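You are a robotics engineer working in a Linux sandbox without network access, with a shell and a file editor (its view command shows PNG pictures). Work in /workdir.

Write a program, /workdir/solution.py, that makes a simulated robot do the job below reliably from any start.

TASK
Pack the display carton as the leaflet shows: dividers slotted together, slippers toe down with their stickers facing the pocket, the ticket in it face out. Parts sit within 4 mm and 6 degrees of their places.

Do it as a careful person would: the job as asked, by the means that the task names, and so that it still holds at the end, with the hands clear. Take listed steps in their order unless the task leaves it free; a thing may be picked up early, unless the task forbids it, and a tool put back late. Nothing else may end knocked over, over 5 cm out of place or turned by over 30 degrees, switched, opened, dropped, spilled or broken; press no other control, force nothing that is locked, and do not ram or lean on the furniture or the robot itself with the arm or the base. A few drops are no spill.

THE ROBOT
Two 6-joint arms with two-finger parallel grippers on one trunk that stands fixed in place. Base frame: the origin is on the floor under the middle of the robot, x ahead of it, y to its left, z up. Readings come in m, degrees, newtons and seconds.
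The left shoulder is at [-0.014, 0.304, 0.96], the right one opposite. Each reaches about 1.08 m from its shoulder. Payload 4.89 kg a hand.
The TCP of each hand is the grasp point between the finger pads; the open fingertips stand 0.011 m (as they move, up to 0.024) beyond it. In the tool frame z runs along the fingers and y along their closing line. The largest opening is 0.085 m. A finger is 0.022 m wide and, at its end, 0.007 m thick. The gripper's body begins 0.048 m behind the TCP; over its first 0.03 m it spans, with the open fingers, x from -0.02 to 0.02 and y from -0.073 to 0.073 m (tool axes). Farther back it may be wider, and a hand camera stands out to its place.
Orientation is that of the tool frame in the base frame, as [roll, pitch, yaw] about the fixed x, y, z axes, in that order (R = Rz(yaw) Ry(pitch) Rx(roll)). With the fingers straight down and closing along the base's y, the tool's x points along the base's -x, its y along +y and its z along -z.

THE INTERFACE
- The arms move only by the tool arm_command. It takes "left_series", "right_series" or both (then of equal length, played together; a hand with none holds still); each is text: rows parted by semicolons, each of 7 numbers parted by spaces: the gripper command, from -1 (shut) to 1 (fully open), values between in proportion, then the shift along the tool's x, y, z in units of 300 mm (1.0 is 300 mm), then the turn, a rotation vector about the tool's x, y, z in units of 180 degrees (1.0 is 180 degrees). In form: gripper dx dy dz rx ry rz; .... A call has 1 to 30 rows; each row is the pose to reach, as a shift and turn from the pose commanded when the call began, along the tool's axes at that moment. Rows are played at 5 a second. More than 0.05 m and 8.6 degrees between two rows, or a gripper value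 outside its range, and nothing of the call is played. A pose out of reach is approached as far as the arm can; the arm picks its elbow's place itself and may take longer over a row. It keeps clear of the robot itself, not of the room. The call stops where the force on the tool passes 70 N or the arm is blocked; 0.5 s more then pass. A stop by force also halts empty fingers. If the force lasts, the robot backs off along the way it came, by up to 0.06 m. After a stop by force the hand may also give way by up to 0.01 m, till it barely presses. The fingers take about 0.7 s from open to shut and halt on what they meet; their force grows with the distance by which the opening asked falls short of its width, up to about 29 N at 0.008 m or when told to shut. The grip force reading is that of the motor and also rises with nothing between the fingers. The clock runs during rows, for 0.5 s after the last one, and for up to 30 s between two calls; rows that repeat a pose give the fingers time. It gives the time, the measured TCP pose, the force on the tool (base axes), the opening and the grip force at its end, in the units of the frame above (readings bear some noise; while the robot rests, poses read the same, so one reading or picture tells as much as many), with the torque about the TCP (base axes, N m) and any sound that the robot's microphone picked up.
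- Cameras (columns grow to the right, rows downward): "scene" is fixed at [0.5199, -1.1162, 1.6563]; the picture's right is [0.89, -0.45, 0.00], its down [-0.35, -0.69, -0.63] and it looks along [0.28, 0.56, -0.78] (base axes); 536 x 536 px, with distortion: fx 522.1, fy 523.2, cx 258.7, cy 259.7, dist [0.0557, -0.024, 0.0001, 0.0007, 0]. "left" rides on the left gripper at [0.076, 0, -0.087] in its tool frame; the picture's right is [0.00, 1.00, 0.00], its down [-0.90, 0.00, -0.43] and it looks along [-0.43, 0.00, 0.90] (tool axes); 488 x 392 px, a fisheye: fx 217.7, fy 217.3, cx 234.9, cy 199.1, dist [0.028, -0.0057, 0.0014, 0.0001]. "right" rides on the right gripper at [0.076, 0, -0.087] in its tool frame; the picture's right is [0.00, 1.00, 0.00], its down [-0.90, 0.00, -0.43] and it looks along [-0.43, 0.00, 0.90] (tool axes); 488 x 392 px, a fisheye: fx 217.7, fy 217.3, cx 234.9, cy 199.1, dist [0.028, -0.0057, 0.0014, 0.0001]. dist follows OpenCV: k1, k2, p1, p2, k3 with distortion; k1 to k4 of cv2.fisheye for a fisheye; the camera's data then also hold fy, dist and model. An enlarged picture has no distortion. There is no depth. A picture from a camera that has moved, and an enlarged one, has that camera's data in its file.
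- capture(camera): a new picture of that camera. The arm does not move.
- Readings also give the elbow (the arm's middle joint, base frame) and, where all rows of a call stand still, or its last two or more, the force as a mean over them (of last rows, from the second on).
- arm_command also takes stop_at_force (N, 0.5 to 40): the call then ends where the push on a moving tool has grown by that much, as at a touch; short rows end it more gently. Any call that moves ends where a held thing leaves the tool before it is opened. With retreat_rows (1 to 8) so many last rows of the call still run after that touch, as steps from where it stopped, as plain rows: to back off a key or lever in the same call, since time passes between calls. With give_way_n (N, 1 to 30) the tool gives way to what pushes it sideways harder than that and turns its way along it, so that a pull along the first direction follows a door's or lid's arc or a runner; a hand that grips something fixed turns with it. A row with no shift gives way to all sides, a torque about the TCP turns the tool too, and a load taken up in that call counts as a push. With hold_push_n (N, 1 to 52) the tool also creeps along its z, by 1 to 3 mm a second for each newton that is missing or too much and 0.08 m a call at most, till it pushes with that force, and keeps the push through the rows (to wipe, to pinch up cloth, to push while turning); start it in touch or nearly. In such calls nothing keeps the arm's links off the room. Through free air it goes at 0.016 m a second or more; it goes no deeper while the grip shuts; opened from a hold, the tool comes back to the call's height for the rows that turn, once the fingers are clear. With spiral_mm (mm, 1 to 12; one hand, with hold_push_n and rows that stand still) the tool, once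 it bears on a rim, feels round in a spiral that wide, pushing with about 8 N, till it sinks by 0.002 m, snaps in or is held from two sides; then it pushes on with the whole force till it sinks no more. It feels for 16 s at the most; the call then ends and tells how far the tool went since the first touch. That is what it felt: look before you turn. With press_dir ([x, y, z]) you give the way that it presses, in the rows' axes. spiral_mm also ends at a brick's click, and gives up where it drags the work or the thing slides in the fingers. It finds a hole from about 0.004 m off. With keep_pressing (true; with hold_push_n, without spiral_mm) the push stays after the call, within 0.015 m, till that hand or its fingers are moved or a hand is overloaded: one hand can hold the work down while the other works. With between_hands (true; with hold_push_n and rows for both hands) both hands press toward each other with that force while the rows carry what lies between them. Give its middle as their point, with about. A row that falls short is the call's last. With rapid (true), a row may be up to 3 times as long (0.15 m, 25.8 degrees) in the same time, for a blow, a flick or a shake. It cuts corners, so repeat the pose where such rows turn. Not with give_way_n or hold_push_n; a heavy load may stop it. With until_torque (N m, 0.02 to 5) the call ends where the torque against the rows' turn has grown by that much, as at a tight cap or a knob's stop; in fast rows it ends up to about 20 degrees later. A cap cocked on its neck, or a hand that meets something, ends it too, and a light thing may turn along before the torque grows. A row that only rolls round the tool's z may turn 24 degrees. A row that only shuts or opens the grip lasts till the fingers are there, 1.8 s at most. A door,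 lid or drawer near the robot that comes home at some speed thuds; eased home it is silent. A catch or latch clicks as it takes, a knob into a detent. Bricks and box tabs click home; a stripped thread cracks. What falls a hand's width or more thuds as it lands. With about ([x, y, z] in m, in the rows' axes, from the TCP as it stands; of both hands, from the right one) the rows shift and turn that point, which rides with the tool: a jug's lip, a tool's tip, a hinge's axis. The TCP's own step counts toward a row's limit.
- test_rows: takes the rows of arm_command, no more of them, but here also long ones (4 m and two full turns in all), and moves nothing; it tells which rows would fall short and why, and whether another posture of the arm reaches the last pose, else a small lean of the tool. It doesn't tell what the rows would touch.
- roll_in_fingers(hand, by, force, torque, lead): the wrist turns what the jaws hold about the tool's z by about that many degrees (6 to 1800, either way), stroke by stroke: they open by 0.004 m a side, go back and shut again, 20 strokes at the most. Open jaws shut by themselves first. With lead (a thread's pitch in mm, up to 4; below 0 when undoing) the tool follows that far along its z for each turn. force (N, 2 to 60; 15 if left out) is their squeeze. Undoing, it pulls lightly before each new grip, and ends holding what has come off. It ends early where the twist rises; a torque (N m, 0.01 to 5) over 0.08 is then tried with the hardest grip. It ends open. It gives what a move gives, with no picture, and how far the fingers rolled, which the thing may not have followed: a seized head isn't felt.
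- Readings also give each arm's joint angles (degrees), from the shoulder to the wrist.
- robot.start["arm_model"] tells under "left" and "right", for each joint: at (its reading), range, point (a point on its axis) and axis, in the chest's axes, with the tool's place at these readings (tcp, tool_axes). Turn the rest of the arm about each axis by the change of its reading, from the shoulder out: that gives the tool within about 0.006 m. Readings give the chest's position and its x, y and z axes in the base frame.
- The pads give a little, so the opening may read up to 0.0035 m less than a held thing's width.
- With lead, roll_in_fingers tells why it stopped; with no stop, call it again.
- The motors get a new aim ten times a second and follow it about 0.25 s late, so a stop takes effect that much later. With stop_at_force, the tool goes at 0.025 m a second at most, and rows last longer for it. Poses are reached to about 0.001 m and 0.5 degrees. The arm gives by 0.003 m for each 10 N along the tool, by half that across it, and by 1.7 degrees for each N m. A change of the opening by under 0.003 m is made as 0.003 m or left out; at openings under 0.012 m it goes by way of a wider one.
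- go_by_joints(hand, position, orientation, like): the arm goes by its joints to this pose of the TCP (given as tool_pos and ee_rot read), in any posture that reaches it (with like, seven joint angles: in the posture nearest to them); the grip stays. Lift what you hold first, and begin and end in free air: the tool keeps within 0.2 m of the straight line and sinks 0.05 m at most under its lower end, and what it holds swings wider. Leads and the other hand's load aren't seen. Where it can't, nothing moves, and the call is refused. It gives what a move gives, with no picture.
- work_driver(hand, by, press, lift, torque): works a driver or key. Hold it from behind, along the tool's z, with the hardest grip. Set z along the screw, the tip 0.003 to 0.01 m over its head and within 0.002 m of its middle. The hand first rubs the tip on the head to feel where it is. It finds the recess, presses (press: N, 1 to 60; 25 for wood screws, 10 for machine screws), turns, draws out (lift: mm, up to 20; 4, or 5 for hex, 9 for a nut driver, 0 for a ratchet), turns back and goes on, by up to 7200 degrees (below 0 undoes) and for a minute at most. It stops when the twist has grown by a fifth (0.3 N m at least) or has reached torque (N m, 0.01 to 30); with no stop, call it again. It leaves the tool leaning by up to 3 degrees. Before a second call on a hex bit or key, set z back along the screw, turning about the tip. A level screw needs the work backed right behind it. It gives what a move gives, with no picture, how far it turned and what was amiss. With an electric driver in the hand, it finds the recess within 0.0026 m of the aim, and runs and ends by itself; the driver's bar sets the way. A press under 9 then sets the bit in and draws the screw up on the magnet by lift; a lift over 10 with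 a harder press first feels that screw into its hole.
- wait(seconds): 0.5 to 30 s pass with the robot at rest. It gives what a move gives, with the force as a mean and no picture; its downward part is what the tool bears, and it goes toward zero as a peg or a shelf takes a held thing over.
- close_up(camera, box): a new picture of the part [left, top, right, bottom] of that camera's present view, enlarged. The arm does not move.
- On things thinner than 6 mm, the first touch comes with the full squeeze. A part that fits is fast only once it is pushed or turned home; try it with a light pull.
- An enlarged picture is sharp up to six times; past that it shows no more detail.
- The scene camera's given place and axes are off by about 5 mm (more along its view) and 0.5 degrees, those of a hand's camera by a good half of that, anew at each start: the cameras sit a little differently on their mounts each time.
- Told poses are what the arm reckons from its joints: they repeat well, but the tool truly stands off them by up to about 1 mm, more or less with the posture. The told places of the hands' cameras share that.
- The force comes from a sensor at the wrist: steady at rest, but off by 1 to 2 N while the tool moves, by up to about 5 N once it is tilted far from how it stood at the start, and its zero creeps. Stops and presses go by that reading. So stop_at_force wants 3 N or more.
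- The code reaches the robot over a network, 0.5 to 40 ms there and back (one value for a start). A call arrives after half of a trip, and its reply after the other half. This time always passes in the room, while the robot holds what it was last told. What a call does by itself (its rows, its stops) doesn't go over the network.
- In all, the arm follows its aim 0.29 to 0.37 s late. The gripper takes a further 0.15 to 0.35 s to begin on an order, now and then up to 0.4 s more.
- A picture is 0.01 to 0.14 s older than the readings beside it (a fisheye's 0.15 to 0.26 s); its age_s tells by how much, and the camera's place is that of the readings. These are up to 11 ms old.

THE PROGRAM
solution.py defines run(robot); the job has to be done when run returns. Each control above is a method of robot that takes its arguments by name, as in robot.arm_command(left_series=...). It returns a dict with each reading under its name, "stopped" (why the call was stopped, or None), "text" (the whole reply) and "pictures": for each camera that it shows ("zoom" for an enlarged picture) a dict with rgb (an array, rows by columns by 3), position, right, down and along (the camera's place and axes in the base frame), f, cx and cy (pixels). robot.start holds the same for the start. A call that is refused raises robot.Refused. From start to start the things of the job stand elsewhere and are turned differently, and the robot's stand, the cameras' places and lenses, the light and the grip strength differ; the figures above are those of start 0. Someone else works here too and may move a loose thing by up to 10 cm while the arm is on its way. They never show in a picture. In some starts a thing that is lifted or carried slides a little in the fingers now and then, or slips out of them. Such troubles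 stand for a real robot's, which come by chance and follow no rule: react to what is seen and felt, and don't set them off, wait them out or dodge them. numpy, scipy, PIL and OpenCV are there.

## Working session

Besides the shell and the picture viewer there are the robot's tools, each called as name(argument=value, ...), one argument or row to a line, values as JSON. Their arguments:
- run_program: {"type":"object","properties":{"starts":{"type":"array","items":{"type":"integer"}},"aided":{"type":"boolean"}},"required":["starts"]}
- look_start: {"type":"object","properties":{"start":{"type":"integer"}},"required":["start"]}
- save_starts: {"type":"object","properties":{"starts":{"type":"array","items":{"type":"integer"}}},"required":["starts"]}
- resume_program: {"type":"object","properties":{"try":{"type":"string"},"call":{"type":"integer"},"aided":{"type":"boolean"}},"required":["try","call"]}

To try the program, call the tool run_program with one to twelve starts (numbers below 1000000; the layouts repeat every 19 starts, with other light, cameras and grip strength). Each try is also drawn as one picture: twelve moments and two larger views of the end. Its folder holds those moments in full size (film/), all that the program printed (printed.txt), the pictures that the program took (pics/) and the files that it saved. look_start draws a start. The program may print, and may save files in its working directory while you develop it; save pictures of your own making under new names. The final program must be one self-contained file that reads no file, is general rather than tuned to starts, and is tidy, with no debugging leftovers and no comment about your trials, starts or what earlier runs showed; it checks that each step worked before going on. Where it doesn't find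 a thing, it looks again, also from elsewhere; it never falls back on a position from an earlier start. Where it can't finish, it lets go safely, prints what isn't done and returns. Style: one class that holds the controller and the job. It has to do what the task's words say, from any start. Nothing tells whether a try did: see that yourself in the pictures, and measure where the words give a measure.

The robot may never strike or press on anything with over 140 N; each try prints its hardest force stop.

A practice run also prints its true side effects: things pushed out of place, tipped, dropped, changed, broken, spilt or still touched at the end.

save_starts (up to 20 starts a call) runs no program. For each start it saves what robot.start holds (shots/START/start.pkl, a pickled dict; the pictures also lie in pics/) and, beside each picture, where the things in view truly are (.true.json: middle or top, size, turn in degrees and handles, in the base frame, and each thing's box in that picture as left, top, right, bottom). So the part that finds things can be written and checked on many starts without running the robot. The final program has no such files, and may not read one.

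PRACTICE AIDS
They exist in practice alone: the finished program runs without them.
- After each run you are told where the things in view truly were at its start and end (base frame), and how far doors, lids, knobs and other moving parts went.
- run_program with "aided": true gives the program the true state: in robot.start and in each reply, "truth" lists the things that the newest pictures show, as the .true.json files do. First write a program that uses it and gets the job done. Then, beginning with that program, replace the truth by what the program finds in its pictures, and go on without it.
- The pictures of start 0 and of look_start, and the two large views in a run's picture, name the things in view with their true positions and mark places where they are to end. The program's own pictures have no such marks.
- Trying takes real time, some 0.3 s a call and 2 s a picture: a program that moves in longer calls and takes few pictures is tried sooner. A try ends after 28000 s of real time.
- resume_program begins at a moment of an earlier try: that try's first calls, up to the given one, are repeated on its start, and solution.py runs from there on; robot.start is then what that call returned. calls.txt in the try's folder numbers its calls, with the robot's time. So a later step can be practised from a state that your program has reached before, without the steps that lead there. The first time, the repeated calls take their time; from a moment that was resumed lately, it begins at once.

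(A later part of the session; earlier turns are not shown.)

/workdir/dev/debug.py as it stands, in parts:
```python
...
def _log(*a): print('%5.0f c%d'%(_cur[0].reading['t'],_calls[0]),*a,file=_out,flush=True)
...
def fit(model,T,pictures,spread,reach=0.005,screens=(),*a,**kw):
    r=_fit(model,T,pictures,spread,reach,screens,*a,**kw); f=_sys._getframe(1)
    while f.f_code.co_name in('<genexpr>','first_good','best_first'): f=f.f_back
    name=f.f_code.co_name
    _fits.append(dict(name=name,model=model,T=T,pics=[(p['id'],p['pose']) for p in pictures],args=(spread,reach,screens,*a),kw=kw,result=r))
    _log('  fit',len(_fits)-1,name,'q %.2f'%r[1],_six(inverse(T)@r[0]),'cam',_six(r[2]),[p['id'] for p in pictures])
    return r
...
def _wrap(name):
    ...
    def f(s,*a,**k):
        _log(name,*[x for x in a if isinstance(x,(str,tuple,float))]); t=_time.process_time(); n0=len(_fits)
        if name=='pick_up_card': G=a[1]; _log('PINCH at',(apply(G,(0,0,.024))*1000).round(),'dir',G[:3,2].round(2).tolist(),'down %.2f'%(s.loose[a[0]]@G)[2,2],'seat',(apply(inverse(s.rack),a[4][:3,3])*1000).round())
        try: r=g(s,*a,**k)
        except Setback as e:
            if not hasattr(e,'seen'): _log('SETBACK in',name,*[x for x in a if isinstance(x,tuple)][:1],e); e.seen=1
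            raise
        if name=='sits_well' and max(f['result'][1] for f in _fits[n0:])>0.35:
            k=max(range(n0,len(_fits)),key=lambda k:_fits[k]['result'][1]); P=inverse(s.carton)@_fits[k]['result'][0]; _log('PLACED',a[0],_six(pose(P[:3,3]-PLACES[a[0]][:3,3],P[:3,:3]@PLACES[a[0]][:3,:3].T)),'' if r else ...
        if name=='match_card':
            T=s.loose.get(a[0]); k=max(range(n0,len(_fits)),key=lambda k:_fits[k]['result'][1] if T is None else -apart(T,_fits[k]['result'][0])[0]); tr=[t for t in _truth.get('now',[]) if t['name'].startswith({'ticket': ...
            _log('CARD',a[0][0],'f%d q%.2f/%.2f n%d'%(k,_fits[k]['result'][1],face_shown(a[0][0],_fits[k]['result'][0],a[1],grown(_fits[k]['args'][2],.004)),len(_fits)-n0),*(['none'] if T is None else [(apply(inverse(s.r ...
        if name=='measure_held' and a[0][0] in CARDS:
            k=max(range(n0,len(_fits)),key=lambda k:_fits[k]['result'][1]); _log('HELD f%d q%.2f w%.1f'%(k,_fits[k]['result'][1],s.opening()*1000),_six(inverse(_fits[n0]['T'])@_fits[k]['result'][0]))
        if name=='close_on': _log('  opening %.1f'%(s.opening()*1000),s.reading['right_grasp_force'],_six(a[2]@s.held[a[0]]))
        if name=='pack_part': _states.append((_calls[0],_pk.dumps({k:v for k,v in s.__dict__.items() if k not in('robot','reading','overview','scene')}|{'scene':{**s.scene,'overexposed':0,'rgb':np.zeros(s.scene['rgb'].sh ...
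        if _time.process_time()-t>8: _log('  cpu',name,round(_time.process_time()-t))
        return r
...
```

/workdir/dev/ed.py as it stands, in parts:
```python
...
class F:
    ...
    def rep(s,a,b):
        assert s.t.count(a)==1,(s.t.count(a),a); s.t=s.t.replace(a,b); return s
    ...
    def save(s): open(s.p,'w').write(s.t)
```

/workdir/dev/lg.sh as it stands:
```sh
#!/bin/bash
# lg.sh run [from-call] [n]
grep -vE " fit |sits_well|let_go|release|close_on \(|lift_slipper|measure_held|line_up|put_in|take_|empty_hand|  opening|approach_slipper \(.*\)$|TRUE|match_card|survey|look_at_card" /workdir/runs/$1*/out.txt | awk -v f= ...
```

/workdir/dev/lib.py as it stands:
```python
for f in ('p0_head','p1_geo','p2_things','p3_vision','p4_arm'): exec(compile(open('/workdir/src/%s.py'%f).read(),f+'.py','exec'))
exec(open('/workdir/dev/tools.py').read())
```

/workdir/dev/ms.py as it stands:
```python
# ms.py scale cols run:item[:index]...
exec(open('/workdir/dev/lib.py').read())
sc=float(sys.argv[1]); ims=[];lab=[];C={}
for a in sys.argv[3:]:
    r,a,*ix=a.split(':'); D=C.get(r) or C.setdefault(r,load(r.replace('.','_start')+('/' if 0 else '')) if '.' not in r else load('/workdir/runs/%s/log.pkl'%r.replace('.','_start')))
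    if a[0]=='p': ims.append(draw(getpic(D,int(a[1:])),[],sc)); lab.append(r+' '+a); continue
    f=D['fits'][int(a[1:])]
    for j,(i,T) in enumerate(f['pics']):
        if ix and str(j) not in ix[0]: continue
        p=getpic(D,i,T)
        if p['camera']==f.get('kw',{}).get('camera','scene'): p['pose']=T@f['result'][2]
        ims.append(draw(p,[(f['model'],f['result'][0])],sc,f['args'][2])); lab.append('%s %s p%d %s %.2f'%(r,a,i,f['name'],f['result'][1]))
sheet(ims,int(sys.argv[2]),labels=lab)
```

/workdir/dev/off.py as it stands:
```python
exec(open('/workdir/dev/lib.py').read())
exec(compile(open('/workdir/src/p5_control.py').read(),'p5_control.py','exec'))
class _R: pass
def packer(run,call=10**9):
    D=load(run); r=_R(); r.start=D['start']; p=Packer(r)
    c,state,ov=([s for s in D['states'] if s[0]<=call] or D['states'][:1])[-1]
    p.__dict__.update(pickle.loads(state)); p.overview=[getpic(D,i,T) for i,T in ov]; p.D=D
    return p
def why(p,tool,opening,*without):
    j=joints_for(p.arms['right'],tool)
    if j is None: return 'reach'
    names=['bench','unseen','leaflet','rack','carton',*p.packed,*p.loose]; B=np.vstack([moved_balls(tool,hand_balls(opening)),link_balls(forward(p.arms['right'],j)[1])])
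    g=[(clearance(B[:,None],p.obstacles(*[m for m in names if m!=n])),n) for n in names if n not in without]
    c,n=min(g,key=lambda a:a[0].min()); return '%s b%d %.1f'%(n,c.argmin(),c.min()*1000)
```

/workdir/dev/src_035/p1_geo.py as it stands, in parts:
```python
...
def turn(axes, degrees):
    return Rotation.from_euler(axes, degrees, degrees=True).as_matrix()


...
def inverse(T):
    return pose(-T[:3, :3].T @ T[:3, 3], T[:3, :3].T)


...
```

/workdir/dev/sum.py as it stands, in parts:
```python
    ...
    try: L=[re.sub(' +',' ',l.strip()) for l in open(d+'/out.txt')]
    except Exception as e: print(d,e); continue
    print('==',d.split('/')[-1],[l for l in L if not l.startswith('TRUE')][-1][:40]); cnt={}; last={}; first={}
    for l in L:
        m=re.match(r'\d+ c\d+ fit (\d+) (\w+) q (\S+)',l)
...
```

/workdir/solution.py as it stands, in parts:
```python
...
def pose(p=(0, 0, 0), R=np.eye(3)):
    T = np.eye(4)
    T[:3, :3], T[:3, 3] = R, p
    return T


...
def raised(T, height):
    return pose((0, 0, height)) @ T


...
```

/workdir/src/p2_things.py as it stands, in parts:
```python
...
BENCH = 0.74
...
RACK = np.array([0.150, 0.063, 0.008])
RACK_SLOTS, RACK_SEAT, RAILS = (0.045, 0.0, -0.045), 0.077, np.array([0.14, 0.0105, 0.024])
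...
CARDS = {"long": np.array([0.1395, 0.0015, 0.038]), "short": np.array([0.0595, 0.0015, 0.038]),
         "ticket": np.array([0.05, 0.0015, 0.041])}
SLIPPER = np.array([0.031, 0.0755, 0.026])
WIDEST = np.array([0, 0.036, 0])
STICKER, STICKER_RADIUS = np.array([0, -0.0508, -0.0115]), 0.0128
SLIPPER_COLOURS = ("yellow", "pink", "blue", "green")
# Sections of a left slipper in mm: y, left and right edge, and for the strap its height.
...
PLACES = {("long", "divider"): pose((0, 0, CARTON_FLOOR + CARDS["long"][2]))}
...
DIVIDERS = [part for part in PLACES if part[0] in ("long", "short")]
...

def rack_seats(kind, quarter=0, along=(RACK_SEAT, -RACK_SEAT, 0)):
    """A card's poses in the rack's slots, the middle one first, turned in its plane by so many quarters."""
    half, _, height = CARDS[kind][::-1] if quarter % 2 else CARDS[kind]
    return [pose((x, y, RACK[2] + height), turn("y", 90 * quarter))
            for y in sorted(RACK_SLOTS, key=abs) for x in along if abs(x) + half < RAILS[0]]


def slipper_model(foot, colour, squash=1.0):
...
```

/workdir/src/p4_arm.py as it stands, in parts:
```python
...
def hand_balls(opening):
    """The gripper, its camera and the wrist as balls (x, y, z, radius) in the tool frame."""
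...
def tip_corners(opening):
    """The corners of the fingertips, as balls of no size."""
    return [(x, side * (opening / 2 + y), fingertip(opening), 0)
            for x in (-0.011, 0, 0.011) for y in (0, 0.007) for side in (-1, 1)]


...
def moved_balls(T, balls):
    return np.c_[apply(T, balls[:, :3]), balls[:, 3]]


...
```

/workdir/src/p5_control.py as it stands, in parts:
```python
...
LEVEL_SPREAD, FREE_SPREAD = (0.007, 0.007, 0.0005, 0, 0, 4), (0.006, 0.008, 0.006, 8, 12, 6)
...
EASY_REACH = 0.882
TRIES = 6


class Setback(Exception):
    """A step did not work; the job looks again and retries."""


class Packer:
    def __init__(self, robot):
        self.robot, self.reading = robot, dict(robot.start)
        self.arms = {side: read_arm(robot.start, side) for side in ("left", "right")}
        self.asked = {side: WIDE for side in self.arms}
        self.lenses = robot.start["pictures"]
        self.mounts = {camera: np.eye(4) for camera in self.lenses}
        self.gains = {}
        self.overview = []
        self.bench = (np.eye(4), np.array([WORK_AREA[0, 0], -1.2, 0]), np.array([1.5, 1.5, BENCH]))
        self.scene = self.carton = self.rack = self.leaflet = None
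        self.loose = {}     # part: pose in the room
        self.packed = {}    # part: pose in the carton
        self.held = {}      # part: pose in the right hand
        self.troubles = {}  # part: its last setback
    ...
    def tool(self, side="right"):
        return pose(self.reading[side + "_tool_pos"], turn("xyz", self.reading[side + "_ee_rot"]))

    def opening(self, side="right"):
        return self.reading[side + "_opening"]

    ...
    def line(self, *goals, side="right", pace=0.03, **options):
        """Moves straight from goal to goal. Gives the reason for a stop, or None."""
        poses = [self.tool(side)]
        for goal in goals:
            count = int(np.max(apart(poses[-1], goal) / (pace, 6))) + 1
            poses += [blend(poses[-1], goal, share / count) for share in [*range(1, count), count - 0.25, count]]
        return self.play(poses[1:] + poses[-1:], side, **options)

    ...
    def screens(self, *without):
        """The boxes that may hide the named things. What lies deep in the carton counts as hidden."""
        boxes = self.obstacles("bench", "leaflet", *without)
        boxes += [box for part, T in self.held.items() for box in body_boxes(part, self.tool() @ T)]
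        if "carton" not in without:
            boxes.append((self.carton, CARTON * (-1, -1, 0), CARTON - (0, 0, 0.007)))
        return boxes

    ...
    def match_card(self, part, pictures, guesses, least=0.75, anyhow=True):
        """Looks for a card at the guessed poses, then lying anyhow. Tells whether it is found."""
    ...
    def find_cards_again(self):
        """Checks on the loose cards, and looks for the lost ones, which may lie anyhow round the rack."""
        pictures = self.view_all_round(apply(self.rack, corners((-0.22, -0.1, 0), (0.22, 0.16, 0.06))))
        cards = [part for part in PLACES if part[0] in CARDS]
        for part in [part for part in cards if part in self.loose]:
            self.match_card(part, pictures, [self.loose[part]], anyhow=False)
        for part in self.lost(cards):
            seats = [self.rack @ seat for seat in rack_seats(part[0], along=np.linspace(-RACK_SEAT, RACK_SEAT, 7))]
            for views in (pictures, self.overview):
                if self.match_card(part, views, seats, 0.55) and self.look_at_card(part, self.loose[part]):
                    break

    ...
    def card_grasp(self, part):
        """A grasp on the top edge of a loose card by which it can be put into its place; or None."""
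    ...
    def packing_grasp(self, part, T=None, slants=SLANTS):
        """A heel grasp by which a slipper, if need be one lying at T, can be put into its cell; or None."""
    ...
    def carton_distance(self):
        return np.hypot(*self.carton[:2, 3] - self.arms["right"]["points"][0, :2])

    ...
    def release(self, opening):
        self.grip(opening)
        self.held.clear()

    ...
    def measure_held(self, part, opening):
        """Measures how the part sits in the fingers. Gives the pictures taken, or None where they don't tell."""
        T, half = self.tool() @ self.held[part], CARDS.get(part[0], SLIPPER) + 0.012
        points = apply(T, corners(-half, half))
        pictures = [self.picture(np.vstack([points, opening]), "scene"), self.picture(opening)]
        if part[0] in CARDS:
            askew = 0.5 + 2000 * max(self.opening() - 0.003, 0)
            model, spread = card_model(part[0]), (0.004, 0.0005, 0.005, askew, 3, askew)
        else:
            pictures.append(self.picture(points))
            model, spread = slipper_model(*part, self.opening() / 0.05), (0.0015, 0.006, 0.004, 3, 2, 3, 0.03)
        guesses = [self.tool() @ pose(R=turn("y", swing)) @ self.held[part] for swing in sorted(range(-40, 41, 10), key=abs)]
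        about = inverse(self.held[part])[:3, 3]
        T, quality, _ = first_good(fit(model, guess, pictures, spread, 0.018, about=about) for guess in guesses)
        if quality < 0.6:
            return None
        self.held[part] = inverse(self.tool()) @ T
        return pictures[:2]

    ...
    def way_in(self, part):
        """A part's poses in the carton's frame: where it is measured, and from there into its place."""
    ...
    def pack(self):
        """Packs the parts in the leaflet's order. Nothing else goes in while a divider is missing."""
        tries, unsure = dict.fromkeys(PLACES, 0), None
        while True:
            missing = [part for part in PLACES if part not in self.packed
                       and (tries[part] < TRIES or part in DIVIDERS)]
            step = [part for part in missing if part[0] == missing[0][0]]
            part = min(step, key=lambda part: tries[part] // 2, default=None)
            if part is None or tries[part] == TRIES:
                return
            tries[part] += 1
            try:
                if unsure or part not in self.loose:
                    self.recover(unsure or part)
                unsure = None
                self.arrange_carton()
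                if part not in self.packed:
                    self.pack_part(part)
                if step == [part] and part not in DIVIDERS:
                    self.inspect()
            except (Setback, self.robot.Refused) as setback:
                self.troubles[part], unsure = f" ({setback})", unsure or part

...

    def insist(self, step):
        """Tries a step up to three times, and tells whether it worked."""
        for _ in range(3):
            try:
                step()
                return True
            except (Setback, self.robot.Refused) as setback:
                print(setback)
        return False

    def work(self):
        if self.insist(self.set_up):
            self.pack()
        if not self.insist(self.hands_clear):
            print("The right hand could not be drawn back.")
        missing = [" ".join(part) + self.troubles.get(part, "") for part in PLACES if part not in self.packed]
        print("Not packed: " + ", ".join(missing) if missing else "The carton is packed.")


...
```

run_program(
  starts=[47,53,54],
  aided=true,
)

```text
start 47: the program ran to its end; ended at 146 s after 80 calls; force stops 0; side effects: none; picture: runs/042_start47/film.png
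truly, at the start (base frame, m): display carton middle [0.878, -0.474, 0.782], turned -83.0 degrees; long divider middle [0.738, -0.47, 0.786], turned -90.0 degrees; size ticket middle [0.648, -0.547, 0.789], turned -90.0 degrees; short divider middle [0.693, -0.393, 0.786], turned -90.0 degrees; short divider middle [0.693, -0.547, 0.786], turned -90.0 degrees; short divider middle [0.648, -0.393, 0.786], turned -90.0 degrees; left yellow toddler slipper middle [0.969, -0.103, 0.766], turned -34.0 degrees; right yellow toddler slipper middle [0.722, -0.702, 0.766], turned -97.0 degrees; left pink toddler slipper middle [0.73, -0.834, 0.766], turned -86.0 degrees; right pink toddler slipper middle [0.884, -0.249, 0.766], turned 89.0 degrees; left blue toddler slipper middle [0.911, -0.689, 0.766], turned -92.0 degrees; right blue toddler slipper middle [0.693, -0.197, 0.766], turned -68.0 degrees; left green toddler slipper middle [0.746, -0.069, 0.766], turned 69.0 degrees; right green toddler slipper middle [0.967, -0.826, 0.766], turned -141.0 degrees; hinge pin middle [0.68, 0.11, 0.757], turned -90.0 degrees; cartridge fuse middle [0.675, 0.184, 0.759], turned -90.0 degrees
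truly, at the end (base frame, m): display carton middle [0.878, -0.474, 0.782], turned -83.0 degrees; long divider middle [0.764, -0.463, 0.778], turned -92.0 degrees; size ticket middle [0.648, -0.547, 0.789], turned -90.0 degrees; short divider middle [0.693, -0.393, 0.786], turned -90.0 degrees; short divider middle [0.693, -0.547, 0.786], turned -90.0 degrees; short divider middle [0.648, -0.393, 0.786], turned -90.0 degrees; left yellow toddler slipper middle [0.969, -0.103, 0.766], turned -34.0 degrees; right yellow toddler slipper middle [0.722, -0.702, 0.766], turned -97.0 degrees; left pink toddler slipper middle [0.73, -0.834, 0.766], turned -86.0 degrees; right pink toddler slipper middle [0.884, -0.249, 0.766], turned 89.0 degrees; left blue toddler slipper middle [0.911, -0.689, 0.766], turned -92.0 degrees; right blue toddler slipper middle [0.693, -0.197, 0.766], turned -68.0 degrees; left green toddler slipper middle [0.746, -0.069, 0.766], turned 69.0 degrees; right green toddler slipper middle [0.967, -0.826, 0.766], turned -141.0 degrees; leaflet middle [1.117, -0.475, 0.873], turned -88.0 degrees; insulating bar middle [0.74, 0.44, 0.765], turned -90.0 degrees
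[False]

start 53: the program ran to its end; ended at 163 s after 88 calls; force stops 0; side effects: none; picture: runs/042_start53/film.png
truly, at the start (base frame, m): display carton middle [0.906, -0.431, 0.782], turned -96.0 degrees; long divider middle [0.738, -0.42, 0.786], turned -90.0 degrees; size ticket middle [0.648, -0.497, 0.789], turned -90.0 degrees; short divider middle [0.693, -0.343, 0.786], turned -90.0 degrees; short divider middle [0.693, -0.497, 0.786], turned -90.0 degrees; short divider middle [0.648, -0.343, 0.786], turned -90.0 degrees; left yellow toddler slipper middle [0.905, -0.038, 0.766], turned -90.0 degrees; right yellow toddler slipper middle [0.706, -0.627, 0.766], turned -77.0 degrees; left pink toddler slipper middle [0.669, -0.794, 0.766], turned 62.0 degrees; right pink toddler slipper middle [0.909, -0.212, 0.766], turned -97.0 degrees; left blue toddler slipper middle [0.894, -0.668, 0.766], turned 109.0 degrees; right blue toddler slipper middle [0.694, -0.22, 0.766], turned -86.0 degrees; left green toddler slipper middle [0.719, -0.058, 0.766], turned -110.0 degrees; right green toddler slipper middle [0.885, -0.798, 0.766], turned -102.0 degrees; hinge pin middle [0.68, 0.16, 0.757], turned -90.0 degrees; cartridge fuse middle [0.675, 0.234, 0.759], turned -90.0 degrees
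truly, at the end (base frame, m): display carton middle [0.906, -0.431, 0.782], turned -96.0 degrees; long divider middle [0.796, -0.406, 0.741], turned -91.0 degrees; size ticket middle [0.648, -0.497, 0.789], turned -90.0 degrees; short divider middle [0.693, -0.343, 0.786], turned -90.0 degrees; short divider middle [0.693, -0.497, 0.786], turned -90.0 degrees; short divider middle [0.648, -0.343, 0.786], turned -90.0 degrees; left yellow toddler slipper middle [0.905, -0.038, 0.766], turned -90.0 degrees; right yellow toddler slipper middle [0.706, -0.627, 0.766], turned -77.0 degrees; left pink toddler slipper middle [0.669, -0.794, 0.766], turned 62.0 degrees; right pink toddler slipper middle [0.909, -0.212, 0.766], turned -97.0 degrees; left blue toddler slipper middle [0.894, -0.668, 0.766], turned 109.0 degrees; right blue toddler slipper middle [0.694, -0.22, 0.766], turned -86.0 degrees; left green toddler slipper middle [0.719, -0.058, 0.766], turned -110.0 degrees; right green toddler slipper middle [0.885, -0.798, 0.766], turned -102.0 degrees; leaflet middle [1.122, -0.416, 0.873], turned -92.0 degrees; insulating bar middle [0.74, 0.49, 0.765], turned -90.0 degrees
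[False]

start 54: the program ran to its end; ended at 1070 s after 516 calls; force stops 0; side effects: none; picture: runs/042_start54/film.png
truly, at the start (base frame, m): display carton middle [0.894, -0.441, 0.782], turned -83.0 degrees; long divider middle [0.738, -0.42, 0.786], turned -90.0 degrees; size ticket middle [0.648, -0.497, 0.789], turned -90.0 degrees; short divider middle [0.693, -0.343, 0.786], turned -90.0 degrees; short divider middle [0.693, -0.497, 0.786], turned -90.0 degrees; short divider middle [0.648, -0.343, 0.786], turned -90.0 degrees; left yellow toddler slipper middle [0.911, 0.032, 0.766], turned -110.0 degrees; right yellow toddler slipper middle [0.696, -0.638, 0.766], turned -87.0 degrees; left pink toddler slipper middle [0.732, -0.779, 0.766], turned 153.0 degrees; right pink toddler slipper middle [0.893, -0.16, 0.766], turned 91.0 degrees; left blue toddler slipper middle [0.911, -0.657, 0.766], turned -83.0 degrees; right blue toddler slipper middle [0.693, -0.184, 0.766], turned -93.0 degrees; left green toddler slipper middle [0.728, -0.052, 0.766], turned -11.0 degrees; right green toddler slipper middle [0.965, -0.774, 0.766], turned -91.0 degrees; hinge pin middle [0.679, 0.16, 0.757], turned -90.0 degrees; cartridge fuse middle [0.675, 0.234, 0.759], turned -90.0 degrees
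truly, at the end (base frame, m): display carton middle [0.908, -0.439, 0.782], turned -79.0 degrees; long divider middle [0.912, -0.438, 0.782], turned -79.0 degrees; size ticket middle [0.846, -0.45, 0.801], turned -79.0 degrees; short divider middle [0.912, -0.438, 0.782], turned 11.0 degrees; short divider middle [0.899, -0.37, 0.782], turned 11.0 degrees; short divider middle [0.925, -0.506, 0.782], turned 11.0 degrees; left yellow toddler slipper middle [0.911, 0.032, 0.766], turned -110.0 degrees; right yellow toddler slipper middle [0.696, -0.637, 0.766], turned -87.0 degrees; left pink toddler slipper middle [0.732, -0.779, 0.766], turned 153.0 degrees; right pink toddler slipper middle [0.893, -0.16, 0.766], turned 91.0 degrees; left blue toddler slipper middle [0.911, -0.657, 0.766], turned -83.0 degrees; right blue toddler slipper middle [0.693, -0.184, 0.766], turned -93.0 degrees; left green toddler slipper middle [0.728, -0.052, 0.766], turned -11.0 degrees; right green toddler slipper middle [0.965, -0.774, 0.766], turned -91.0 degrees; leaflet middle [1.124, -0.402, 0.873], turned -92.0 degrees; insulating bar middle [0.74, 0.49, 0.765], turned -90.0 degrees
[True, True, True, True, True]
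```

```bash
cd /workdir; python3 dev/cl.py 042 | cut -c1-230 | head -50
```

```text
== 042_start47
c26 DROP l [.028 .007 .0] [0 1 -2]
   c44 l f169 q.86/.00 n6 none
   c44 l f180 q.80/.76 n14 none | c44 NOTE it is not found
   c62 l f204 q.83/.00 n6 none
   c62 l f216 q.80/1.00 n14 none | c62 NOTE it is not found
   c80 l f239 q.86/.00 n7 none
   c80 l f246 q.85/.00 n9 none | c80 NOTE it is not found
== 042_start53
c26 DROP l [.045 .009 .0] [0 3 -2]
   c44 l f172 q.98/1.00 n4 [-13 105 2] up [.01 1.0 -.03] err 1.7 | SLIDE | c52 NOTE there is no way to grip it | SLIDE | c70 NOTE there is no way to grip it | SLIDE | c88 NOTE there is no way to grip it
== 042_start54
c26 DROP l [.047 -.009 .0] [0 8 -2]
   c44 t f167 q.95/1.00 n1 [77 -46 50] up [-.0 .01 1.0] err 1.0
   c44 l f171 q.97/1.00 n4 [8 99 26] up [-.04 .76 .65] err 1.2
   c52 PINCH at [-123 5 1] dir [.68 .26 -.68] down -.64 seat [0 45 46] | w9.6 | HELD f181 q0.97 w2.8 [-1.4 -0.4 5.9 -0.4 -2.5 -0.1]
   c73 l f182 q.85/1.00 n1 [6 41 47] up [.0 .01 -1.0] err 5.8
   c73 PINCH at [-8 0 -15] dir [-.34 .0 .94] down -.94 seat [77 45 147] | w3.2 | HELD f183 q0.98 w2.8 [-2.7 0.2 0.8 -0.1 -0.3 0.1]
   c94 l f184 q.94/1.00 n1 [77 50 149] up [1.0 -.0 .0] err 1.7 | w3.2 | PLACED l  | w2.8
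c117 DROP s1 [.035 .004 .0] [0 2 -0]
   c135 s f226 q.93/1.00 n32 [63 -6 27] up [-.0 -1.0 .04] err 2.3 | SLIDE
   c156 s f236 q.94/1.00 n1 [83 -4 27] up [-.0 -1.0 .03] err 2.6 | SLIDE
   c169 s f237 q.98/1.00 n1 [92 -3 26] up [-.0 -1.0 -.01] err 1.6
   c169 PINCH at [48 -4 18] dir [-.74 -.67 -.0] down -.67 seat [77 0 68] | w12.0 | HELD f238 q0.88 w2.8 [-2.8 0.1 1.1 -0 1 0 ]
   c189 s f239 q.87/1.00 n1 [76 0 65] up [-1.0 .0 -.0] err 1.8
   c189 PINCH at [37 0 10] dir [-.94 .0 -.34] down -.94 seat [77 0 46] | w2.8 | w2.8 | PLACED s1 | w2.8
c239 DROP s2 [.038 .009 .0] [0 5 8]
   c257 s f276 q.97/1.00 n26 [-150 83 16] up [-.76 .52 -.38] err .9
   c265 PINCH at [40 4 -16] dir [-.33 .26 .91] down -.58 seat [77 0 68] | w7.6
   c286 PINCH at [8 0 15] dir [-.34 .0 -.94] down -.34 seat [77 0 46] | w3.2
   c310 s f289 q.96/1.00 n1 [77 -3 47] up [-.0 -.06 1.0] err 1.0 | w2.8 | PLACED s2 | w3.2
c332 DROP s3 [.013 .0 .0] [0 2 -6]
   c350 s f319 q.97/1.00 n22 [-86 4 27] up [.0 1.0 .0] err 2.5 | SLIDE | SLIDE
   c384 s f330 q.97/1.00 n1 [-94 14 26] up [.0 1.0 .01] err 1.9 | SLIDE
   c397 PINCH at [-45 7 -22] dir [.7 .67 .25] down -.68 seat [77 0 68] | w15.6 | HELD f332 q0.96 w3.2 [3.5 0.5 2 -0.1 -2.2 0.1]
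   c417 s f333 q.96/1.00 n1 [76 -3 65] up [1.0 -.01 .0] err 2.8 | w2.8 | PLACED s3 | w2.8
c439 DROP t [.007 -.012 .0] [0 8 -2]
   c457 t f368 q.98/1.00 n28 [90 -5 27] up [.04 1.0 .01] err 2.1 | SLIDE
   c478 t f378 q.97/1.00 n1 [102 3 27] up [.04 1.0 -.03] err 2.0
   c478 PINCH at [39 4 -20] dir [-.74 .67 -.0] down -.67 seat [77 0 58] | w10.0 | HELD f379 q0.98 w2.8 [-4.3 -0.3 1 0.1 0.8 0.6] | w2.8 | HELD f381 q0.94 w2.8 [2.9 -0.3 -0.2 -0.3 -0 0.1] | PLACED t 
```

```bash
cd /workdir; python3 dev/ms.py 0.8 4 042.47:f169; grep -E " fit 1(6[6-9]|7[0-4]) " runs/042_start47/out.txt | cut -c1-100
```

```text
   87 c44   fit 166 fits q 0.94 [-0.3 -0.2  0.1 -0.  -0.1  0.1] cam [0. 0. 0. 0. 0. 0.] [16, 17, 18,
   87 c44   fit 167 fits q 0.97 [-0.1 -0.4  0.1 -0.3 -0.1  0.1] cam [0. 0. 0. 0. 0. 0.] [16, 17, 18,
   87 c44   fit 168 fits q 0.95 [ 0.3 -0.1  0.  -0.  -0.1 -0. ] cam [0. 0. 0. 0. 0. 0.] [16, 17, 18,
   87 c44   fit 169 fits q 0.86 [ 2.7 -0.6 -0.2 -1.7 -0.  -0.2] cam [0. 0. 0. 0. 0. 0.] [16, 17, 18,
   87 c44   fit 170 fits q 0.44 [ 0.6  0.3  9.6 -4.7  1.4 -0.4] cam [0. 0. 0. 0. 0. 0.] [16, 17, 18,
   87 c44   fit 171 fits q 0.67 [ 2.8  0.5  0.4 -0.3 -0.3  0.1] cam [0. 0. 0. 0. 0. 0.] [16, 17, 18,
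   87 c44   fit 172 fits q 0.00 [0. 0. 0. 0. 0. 0.] cam [0. 0. 0. 0. 0. 0.] [16, 17, 18, 19]
   87 c44   fit 173 fits q 0.00 [0. 0. 0. 0. 0. 0.] cam [0. 0. 0. 0. 0. 0.] [16, 17, 18, 19]
   87 c44   fit 174 fits q 0.00 [0. 0. 0. 0. 0. 0.] cam [0. 0. 0. 0. 0. 0.] [16, 17, 18, 19]
```

View /workdir/dev/a.png

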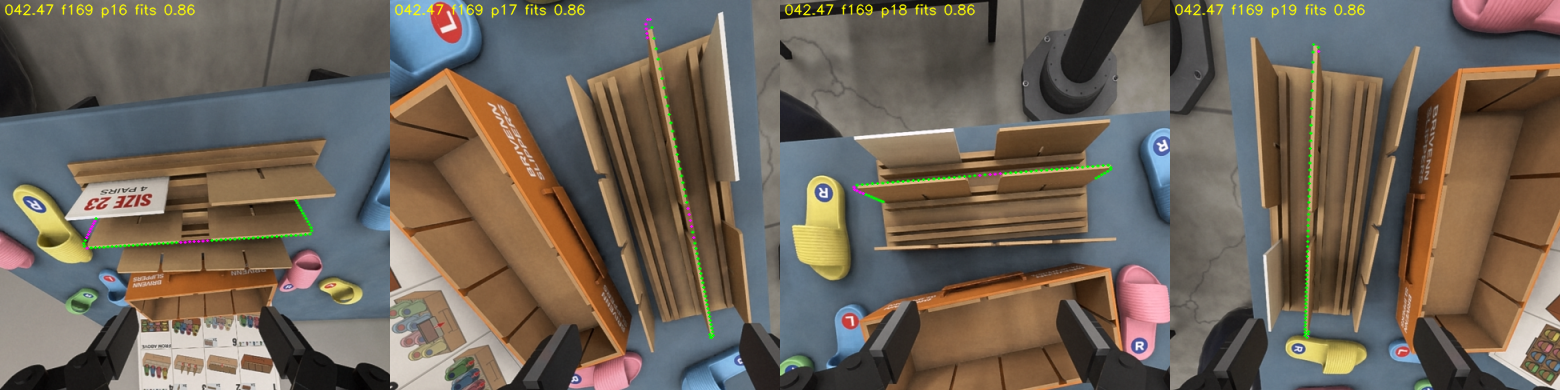

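```bash
cd /workdir/dev; cat > e.py <<'E'
from ed import F
f=F('src/p5_control.py')
f.rep('''            seats = [self.rack @ seat for seat in rack_seats(part[0], along=np.linspace(-RACK_SEAT, RACK_SEAT, 7))]
''','''            half, _, height = CARDS[part[0]]
            standing = [self.rack @ pose((x * (RAILS[0] - half), y, RACK[2] * (y < RACK[1]) + height))
                        for y in np.linspace(-1, 2.5, 8) * RACK_SLOTS[0] for x in np.linspace(-1, 1, 7)]
''').rep('self.match_card(part, views, seats, 0.55)','self.match_card(part, views, standing, 0.55)')
f.rep('''TRIES = 6


class Setback(Exception):
    """A step did not work; the job looks again and retries."""
''','''TRIES = 6
Setback = RuntimeError  # a step did not work; the job looks again and retries
''')
f.rep('''class Packer:
    def __init__(self, robot):
        self.robot, self.reading = robot, dict(robot.start)
''','''class Packer:
    """Packs the carton with the right hand, guided by its camera and the scene camera."""

    def __init__(self, robot):
        self.robot, self.reading = robot, dict(robot.start)
        self.setbacks = (Setback, robot.Refused, ValueError, cv2.error)
''')
f.t=f.t.replace('except (Setback, self.robot.Refused) as setback','except self.setbacks as setback')
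f.rep('self.opening() / 0.05)','self.opening() / UNSQUASHED)')
f.rep('''        if not self.insist(self.hands_clear):
            print("The right hand could not be drawn back.")
''','''        if not (self.insist(self.hands_clear) or self.insist(self.set_down_here) and self.insist(self.hands_clear)):
            print("The right hand could not be drawn back.")
''')
f.rep('''    def insist(self, step):''','''    def set_down_here(self):
        """The last resort for a held part: lowers it till it bears on something, and lets go."""
        above = self.tool()
        if self.held:
            self.line(raised(above, BENCH - above[2, 3]), stop_at_force=4)
            self.release(self.opening() + 0.03)
        self.line(raised(above, 0.03), stop_at_force=15)

    def insist(self, step):''')
f.save()
f=F('src/p2_things.py')
f.rep('def rack_seats(kind, quarter=0, along=(RACK_SEAT, -RACK_SEAT, 0)):','def rack_seats(kind, quarter):').rep('for x in along if','for x in (RACK_SEAT, -RACK_SEAT, 0) if')
f.rep('''WIDEST = np.array([0, 0.036, 0])
''','''WIDEST = np.array([0, 0.036, 0])
UNSQUASHED = 0.05  # a slipper is squashed in the ratio of the opening on its heel to this
''').save()
E
python3 e.py; cd ..; ./build.sh; awk 'length>120{print FILENAME":"FNR": "$0}' src/*.py; python3 -m pyflakes solution.py 2>&1 | head; python3 - <<'E'
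import re
t=open('/workdir/solution.py').read()
for n in set(re.findall(r'def (\w+)',t))|set(re.findall(r'\b([A-Z][A-Z_]{2,})\b',t)):
    if len(re.findall(r'\b%s\b'%n,t))<2: print('unused',n)
E
```

```text
1771 solution.py
src/p4_arm.py:179:     return [item[1:] for item in found], np.array([moved_balls(G, np.vstack([hand_balls(opening), tip_corners(opening)]))
src/p5_control.py:310:         seen, quality, _ = fit(slipper_model(*part), self.loose.pop(part), pictures, LEVEL_SPREAD, 0.012, self.screens())
src/p5_control.py:471:         """Where to press on a fallen card, and the pose to slide it to: up onto the rack, or where it can be pinched."""
src/p5_control.py:678:         guesses = [self.tool() @ pose(R=turn("y", swing)) @ self.held[part] for swing in sorted(range(-40, 41, 10), key=abs)]
src/p5_control.py:765:         if self.line(raised(aside @ grasp, 0.022), pace=0.008) or self.line(raised(upright @ grasp, 0.016), pace=0.0006):
src/p5_control.py:768:         self.line(raised(self.tool(), 0.006), self.carton @ self.way_in(part)[-1] @ inverse(self.held[part]), pace=0.005)
python3.13: No module named pyflakes
unused __init__
unused BORDER_REPLICATE
unused INTER_LINEAR
unused SOLVEPNP_IPPE
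unused TCP
unused run
```

```bash
cd /workdir/dev; cat > e.py <<'E'
from ed import F
f=F('src/p4_arm.py')
f.rep('''    return [item[1:] for item in found], np.array([moved_balls(G, np.vstack([hand_balls(opening), tip_corners(opening)]))
                                                   for _, G, opening, _ in found])''','''    balls = [moved_balls(G, np.vstack([hand_balls(opening), tip_corners(opening)])) for _, G, opening, _ in found]
    return [item[1:] for item in found], np.array(balls)''').save()
f=F('src/p5_control.py')
f.rep('''        seen, quality, _ = fit(slipper_model(*part), self.loose.pop(part), pictures, LEVEL_SPREAD, 0.012, self.screens())
''','''        before = self.loose.pop(part)
        seen, quality, _ = fit(slipper_model(*part), before, pictures, LEVEL_SPREAD, 0.012, self.screens())
''')
f.rep('"""Where to press on a fallen card, and the pose to slide it to: up onto the rack, or where it can be pinched."""','"""Where to press on a fallen card, and where to slide it: up onto the rack, or till it can be pinched."""')
f.rep('''        guesses = [self.tool() @ pose(R=turn("y", swing)) @ self.held[part] for swing in sorted(range(-40, 41, 10), key=abs)]
''','''        swings = sorted(range(-40, 41, 10), key=abs)
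        guesses = [self.tool() @ pose(R=turn("y", swing)) @ self.held[part] for swing in swings]
''')
f.rep('''        if self.line(raised(aside @ grasp, 0.022), pace=0.008) or self.line(raised(upright @ grasp, 0.016), pace=0.0006):
''','''        if (self.line(raised(aside @ grasp, 0.022), pace=0.008)
                or self.line(raised(upright @ grasp, 0.016), pace=0.0006)):
''')
f.rep('''        self.line(raised(self.tool(), 0.006), self.carton @ self.way_in(part)[-1] @ inverse(self.held[part]), pace=0.005)
''','''        goal = self.carton @ self.way_in(part)[-1] @ inverse(self.held[part])
        self.line(raised(self.tool(), 0.006), goal, pace=0.005)
''').save()
f=F('dev/debug.py')
f.rep("except Setback as e:\n            if not hasattr(e,'seen'): _log(","except Exception as e:\n            if not hasattr(e,'seen') and not isinstance(e,Setback): _tb.print_exc(file=_out); print('EXC',name,e)\n            if not hasattr(e,'seen'): _log(").save()
E
python3 e.py; cd ..; ./build.sh dev/debug.py; cp -r src dev/src_042; cat dev/sum.py
```

```text
1856 solution.py
# sum.py run-prefix [-v]: compact summary
import glob,re,sys,numpy as np
np.set_printoptions(precision=1,suppress=True,linewidth=200)
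allq={};allp=[]
for d in sorted(glob.glob('/workdir/runs/%s*'%sys.argv[1])):
    try: L=[re.sub(' +',' ',l.strip()) for l in open(d+'/out.txt')]
    except Exception as e: print(d,e); continue
    print('==',d.split('/')[-1],[l for l in L if not l.startswith('TRUE')][-1][:40]); cnt={}; last={}; first={}
    for l in L:
        m=re.match(r'\d+ c\d+ fit (\d+) (\w+) q (\S+)',l)
        if m and not m[2].startswith(('find_','best_')): allq.setdefault(m[2],[]).append((float(m[3]),d.split('start')[-1]+':'+m[1]))
        m=re.search(r"PLACED \('(\w+)', '([\w ]+)'\) \[(.*)\]",l)
        if m: last[m[1],m[2]]=np.array(m[3].split(),float); first.setdefault((m[1],m[2]),last[m[1],m[2]])
        if re.search('SETBACK|STOP.*force|Error|NOTE|Refused'+'|MOVED'*('-v' in sys.argv),l):
            l=re.sub(r"^\d+ |SETBACK in |PLACED |NOTE bad |'| toddler slipper|\(stopped in row \d+ \(right hand\): |; the comm.*|the arm did not arrive | tool \[.*",'',l); l=re.sub(r'\((\w)\w+, (\w)[\w ]*\)',lambda m:m[1].upper()+m[2],l)
            key=l[-25:]; cnt[key]=cnt.get(key,0)+1
            if cnt[key]<3 and sum(min(c,2) for c in cnt.values())<(30 if '-v' in sys.argv else 9): print('  ',l[:130])
    if '-p' in sys.argv: print('   placed',' '.join('%s%s %.1f/%.0f'%(k[0][0].upper(),k[1][0],np.linalg.norm(v[:3]),np.linalg.norm(v[3:])) for k,v in last.items()))
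    tr=[l.split(' ',2) for l in L if l.startswith('TRUE')]
    if tr and '-p' in sys.argv: print('   true',' '.join('%s %.1f'%(a,np.linalg.norm(np.array(b.strip('[]').split(),float))) for _,a,b in tr if b!='None'))
    allp+=[v*((1,1,1,1,1,1) if k[0]=='left' else (-1,1,1,1,-1,-1)) for k,v in first.items() if k[0] in('left','right')]
for k,v in allq.items(): print(k,'median %.2f'%np.median([a for a,_ in v]),' '.join('%.2f@%s'%a for a in sorted(v)[:5]))
if allp: print('first placements',len(allp),'mean',np.mean(allp,0),'sd',np.std(allp,0),'x',np.percentile(np.array(allp)[:,0],[0,10,25,50,75,90,100]))
```

run_program(
  starts=[43],
  aided=true,
)

```text
start 43: the program ran to its end; ended at 209 s after 114 calls; force stops 0; side effects: none; picture: runs/043_start43/film.png
truly, at the start (base frame, m): display carton middle [0.897, -0.443, 0.782], turned 88.0 degrees; long divider middle [0.738, -0.47, 0.786], turned -90.0 degrees; size ticket middle [0.648, -0.547, 0.789], turned -90.0 degrees; short divider middle [0.693, -0.393, 0.786], turned -90.0 degrees; short divider middle [0.693, -0.547, 0.786], turned -90.0 degrees; short divider middle [0.648, -0.393, 0.786], turned -90.0 degrees; left yellow toddler slipper middle [0.987, -0.103, 0.766], turned 94.0 degrees; right yellow toddler slipper middle [0.711, -0.703, 0.766], turned -80.0 degrees; left pink toddler slipper middle [0.679, -0.852, 0.766], turned -70.0 degrees; right pink toddler slipper middle [0.889, -0.224, 0.766], turned -88.0 degrees; left blue toddler slipper middle [0.894, -0.677, 0.766], turned -94.0 degrees; right blue toddler slipper middle [0.692, -0.254, 0.766], turned -99.0 degrees; left green toddler slipper middle [0.676, -0.11, 0.766], turned 28.0 degrees; right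 green toddler slipper middle [0.99, -0.807, 0.766], turned 82.0 degrees; hinge pin middle [0.679, 0.11, 0.757], turned -90.0 degrees; cartridge fuse middle [0.675, 0.184, 0.759], turned -90.0 degrees
truly, at the end (base frame, m): display carton middle [0.843, -0.422, 0.782], turned 88.0 degrees; long divider middle [0.738, -0.47, 0.786], turned -90.0 degrees; size ticket middle [0.648, -0.547, 0.789], turned -90.0 degrees; short divider middle [0.693, -0.393, 0.786], turned -90.0 degrees; short divider middle [0.693, -0.547, 0.786], turned -90.0 degrees; short divider middle [0.648, -0.393, 0.786], turned -90.0 degrees; left yellow toddler slipper middle [0.987, -0.103, 0.766], turned 94.0 degrees; right yellow toddler slipper middle [0.711, -0.703, 0.766], turned -80.0 degrees; left pink toddler slipper middle [0.679, -0.852, 0.766], turned -70.0 degrees; right pink toddler slipper middle [0.889, -0.224, 0.766], turned -88.0 degrees; left blue toddler slipper middle [0.894, -0.677, 0.766], turned -94.0 degrees; right blue toddler slipper middle [0.692, -0.254, 0.766], turned -99.0 degrees; left green toddler slipper middle [0.676, -0.11, 0.766], turned 28.0 degrees; right green toddler slipper middle [0.99, -0.807, 0.766], turned 82.0 degrees; insulating bar middle [0.74, 0.44, 0.765], turned -90.0 degrees
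Not packed: long divider (the carton cannot be brought within reach), short divider 1, short divider 2, short divider 3, left green, left blue, left pink, left yellow, right yellow, right pink, right blue, right green, ticket card
```

```bash
cd /workdir; dev/lg.sh 043 20 12; cat > dev/t.py <<'E'
import glob,re,numpy as np
for d in sorted(glob.glob('/workdir/runs/0[234]*')):
    try: L=open(d+'/out.txt').read().split('\n')
    except: continue
    last=''
    for i,l in enumerate(L):
        m=re.match(r' *(\d+) (c\d+) MOVED (.*?) (\[.*?\]) (\S+) -> (\[.*?\]) (\S+) (\S+) .* tool (\[.*\])',l)
        if m:
            a,b,t=eval(m[4]),eval(m[6]),eval(m[9]); dd=np.subtract(b,a)
            if np.hypot(*dd[:2])>.02 and abs(dd[2])<.002 and np.hypot(*dd[:2])<.12 and 'lay_down' not in last and (t[2]>.86 or 'approach' in last) and not ('short' in m[3]): print(d[-11:],m[1],m[3][:12],(dd[:2]*1000).round(),m[5],m[7],'tool',((np.array(t)-a)*100).round(),last)
        elif len(l.split())>2 and l.split()[2] not in('fit','touch'): last=l.split()[2]
E
python3 dev/t.py | sed -E 's/ +/ /g'
```

```text
 37 c20 MOVED display carton [0.897, -0.443, 0.782] 88.0 -> [0.843, -0.422, 0.782] 88.0 0 [0.74, 0.825]
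 61 c21 SETBACK in arrange_carton the carton is not where it was
 61 c21 recover ld
 70 c27 find_carton
 76 c29 inspect
 78 c33 find_cards_again
 92 c41 CARD long f181 q0.97/1.00 n1 [ 1. 45. 47.] up [0.0, 0.0, 1.0] err 1.0
 92 c41 CARD short f182 q0.94/1.00 n1 [78. -0. 47.] up [-0.0, -0.0, 1.0] err 0.7
 92 c41 CARD short f183 q0.93/1.00 n1 [-76. 1. 47.] up [-0.0, 0.0, 1.0] err 0.8
 92 c41 CARD short f184 q0.96/1.00 n1 [-77. -44. 47.] up [-0.0, 0.0, 1.0] err 0.8
 92 c41 CARD ticket f185 q0.96/1.00 n1 [ 78. -45. 50.] up [-0.0, 0.0, 1.0] err 0.8

/025_start7 381 right yellow [ 27. -88.] -90.0 -93.0 tool [-10. 1. 5.] approach_slipper
026_start10 192 left green t [92. 25.] -161.0 -161.0 tool [-3. 9. 5.] approach_slipper
026_start12 349 right yellow [-27. -89.] -82.0 -84.0 tool [-10. -1. 5.] approach_slipper
026_start13 753 display cart [ 37. -13.] -102.0 -88.0 tool [ 1. -11. 18.] measure_held
026_start13 753 long divider [ 37. -12.] -102.0 -88.0 tool [ 0. -11. 18.] measure_held
026_start13 753 right yellow [ 11. -17.] 77.0 91.0 tool [ 1. -22. 14.] measure_held
026_start13 753 right pink t [ 28. -18.] 82.0 95.0 tool [ 2. -15. 14.] measure_held
026_start13 753 right blue t [ 44. -20.] 83.0 97.0 tool [ 4. -8. 14.] measure_held
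026_start16 667 right green [-65. -17.] -73.0 -73.0 tool [-9. -2. 4.] approach_slipper
026_start17 353 left yellow [83. 9.] -140.0 -140.0 tool [-7. 8. 5.] approach_slipper
026_start18 1286 display cart [55. 2.] -91.0 -84.0 tool [ 2. -3. 18.] measure_held
026_start18 1286 long divider [55. 2.] -91.0 -84.0 tool [ 2. -3. 18.] measure_held
026_start18 1286 right yellow [42. -1.] 89.0 96.0 tool [ 5. -14. 14.] measure_held
026_start18 1286 right pink t [50. -1.] 92.0 98.0 tool [ 5. -7. 14.] measure_held
026_start18 1286 right blue t [63. 1.] 95.0 96.0 tool [ 5. 0. 14.] measure_held
026_start18 1286 right green [66. 2.] 91.0 96.0 tool [ 5. 7. 14.] measure_held
/030_start8 385 right pink t [-29. 68.] -101.0 -98.0 tool [-9. 2. 4.] approach_slipper
033_start39 258 left yellow [ 19. -89.] -149.0 -149.0 tool [-2. -4. 7.] approach_slipper
033_start40 149 left green t [40. 34.] -94.0 -94.0 tool [-10. 1. 6.] approach_slipper
036_start49 37 display cart [-61. 25.] -94.0 -92.0 tool [-6. 1. 10.] way_for_carton
037_start42 507 right green [36. 82.] -179.0 -179.0 tool [ 0. 10. 5.] approach_slipper
037_start51 354 right yellow [ 5. -81.] -87.0 -97.0 tool [-11. -0. 5.] approach_slipper
043_start43 37 display cart [-54. 21.] 88.0 88.0 tool [-7. 0. 10.] way_for_carton
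```

```bash
cd /workdir; cat > dev/t.py <<'E'
exec(open('/workdir/dev/off.py').read())
from multiprocessing import Pool
p=packer('037_start47',0); p.packed={}
p.loose={k:v for k,v in p.loose.items() if k[0] in CARDS}; p.loose[DIVIDERS[0]]=p.rack@pose((0,.045,.046)); L=dict(p.loose)
def f(a):
    x,y,yaw=a; p.carton=pose((x,y,BENCH),turn('z',yaw)); p.packed={}; p.loose=dict(L); r='.'
    for part in PLACES:
        if part[0] in CARDS:
            if p.card_grasp(part) is None: return part[0][0]
        elif p.packing_grasp(part) is None: return part[0][0].upper()
        elif p.packing_grasp(part,None,(45,52,38)) is None: r='o'
        p.loose.pop(part,None); p.packed[part]=PLACES[part]
    return r if p.carton_distance()<EASY_REACH else {'.':',','o':'O'}[r]
X=np.arange(.83,1.0,.015); Y=np.arange(-.58,-.3,.03)
with Pool(8) as P: R=np.array(P.map(f,list(itertools.product(X,Y,(-100,-90,-80))))).reshape(len(X),len(Y),3)
for x,r in zip(X,R): print('%.3f'%x,*[''.join(r[:,k]) for k in range(3)])
E
python3 dev/t.py
```

```text
Traceback (most recent call last):
  File "/workdir/dev/t.py", line 3, in <module>
    p=packer('037_start47',0); p.packed={}
  File "<string>", line 5, in packer
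  File "p5_control.py", line 22, in __init__
AttributeError: '_R' object has no attribute 'Refused'
```

```bash
cd /workdir; sed -i 's/^class _R: pass/class _R: Refused=KeyError/' dev/off.py; python3 dev/t.py
```

```text
0.830 ....llll.. llllllll.. llll......
0.845 .......l.. .......... l.........
0.860 .......... .......... ..........
0.875 .......... .......... ..........
0.890 .......... .......... ..........
0.905 .......... .......... ..........
0.920 .......... .......... ..........
0.935 ,,........ ,,........ ,,........
0.950 ll,,,,,,,, ,,,,,,,,,, ,,,,,,,,,,
0.965 llll,,,,,, llllllllll ,,,,,,,,ll
0.980 llllllllll llllllllll l,,,llllll
0.995 llllllllll llllllllll llllllllll
```

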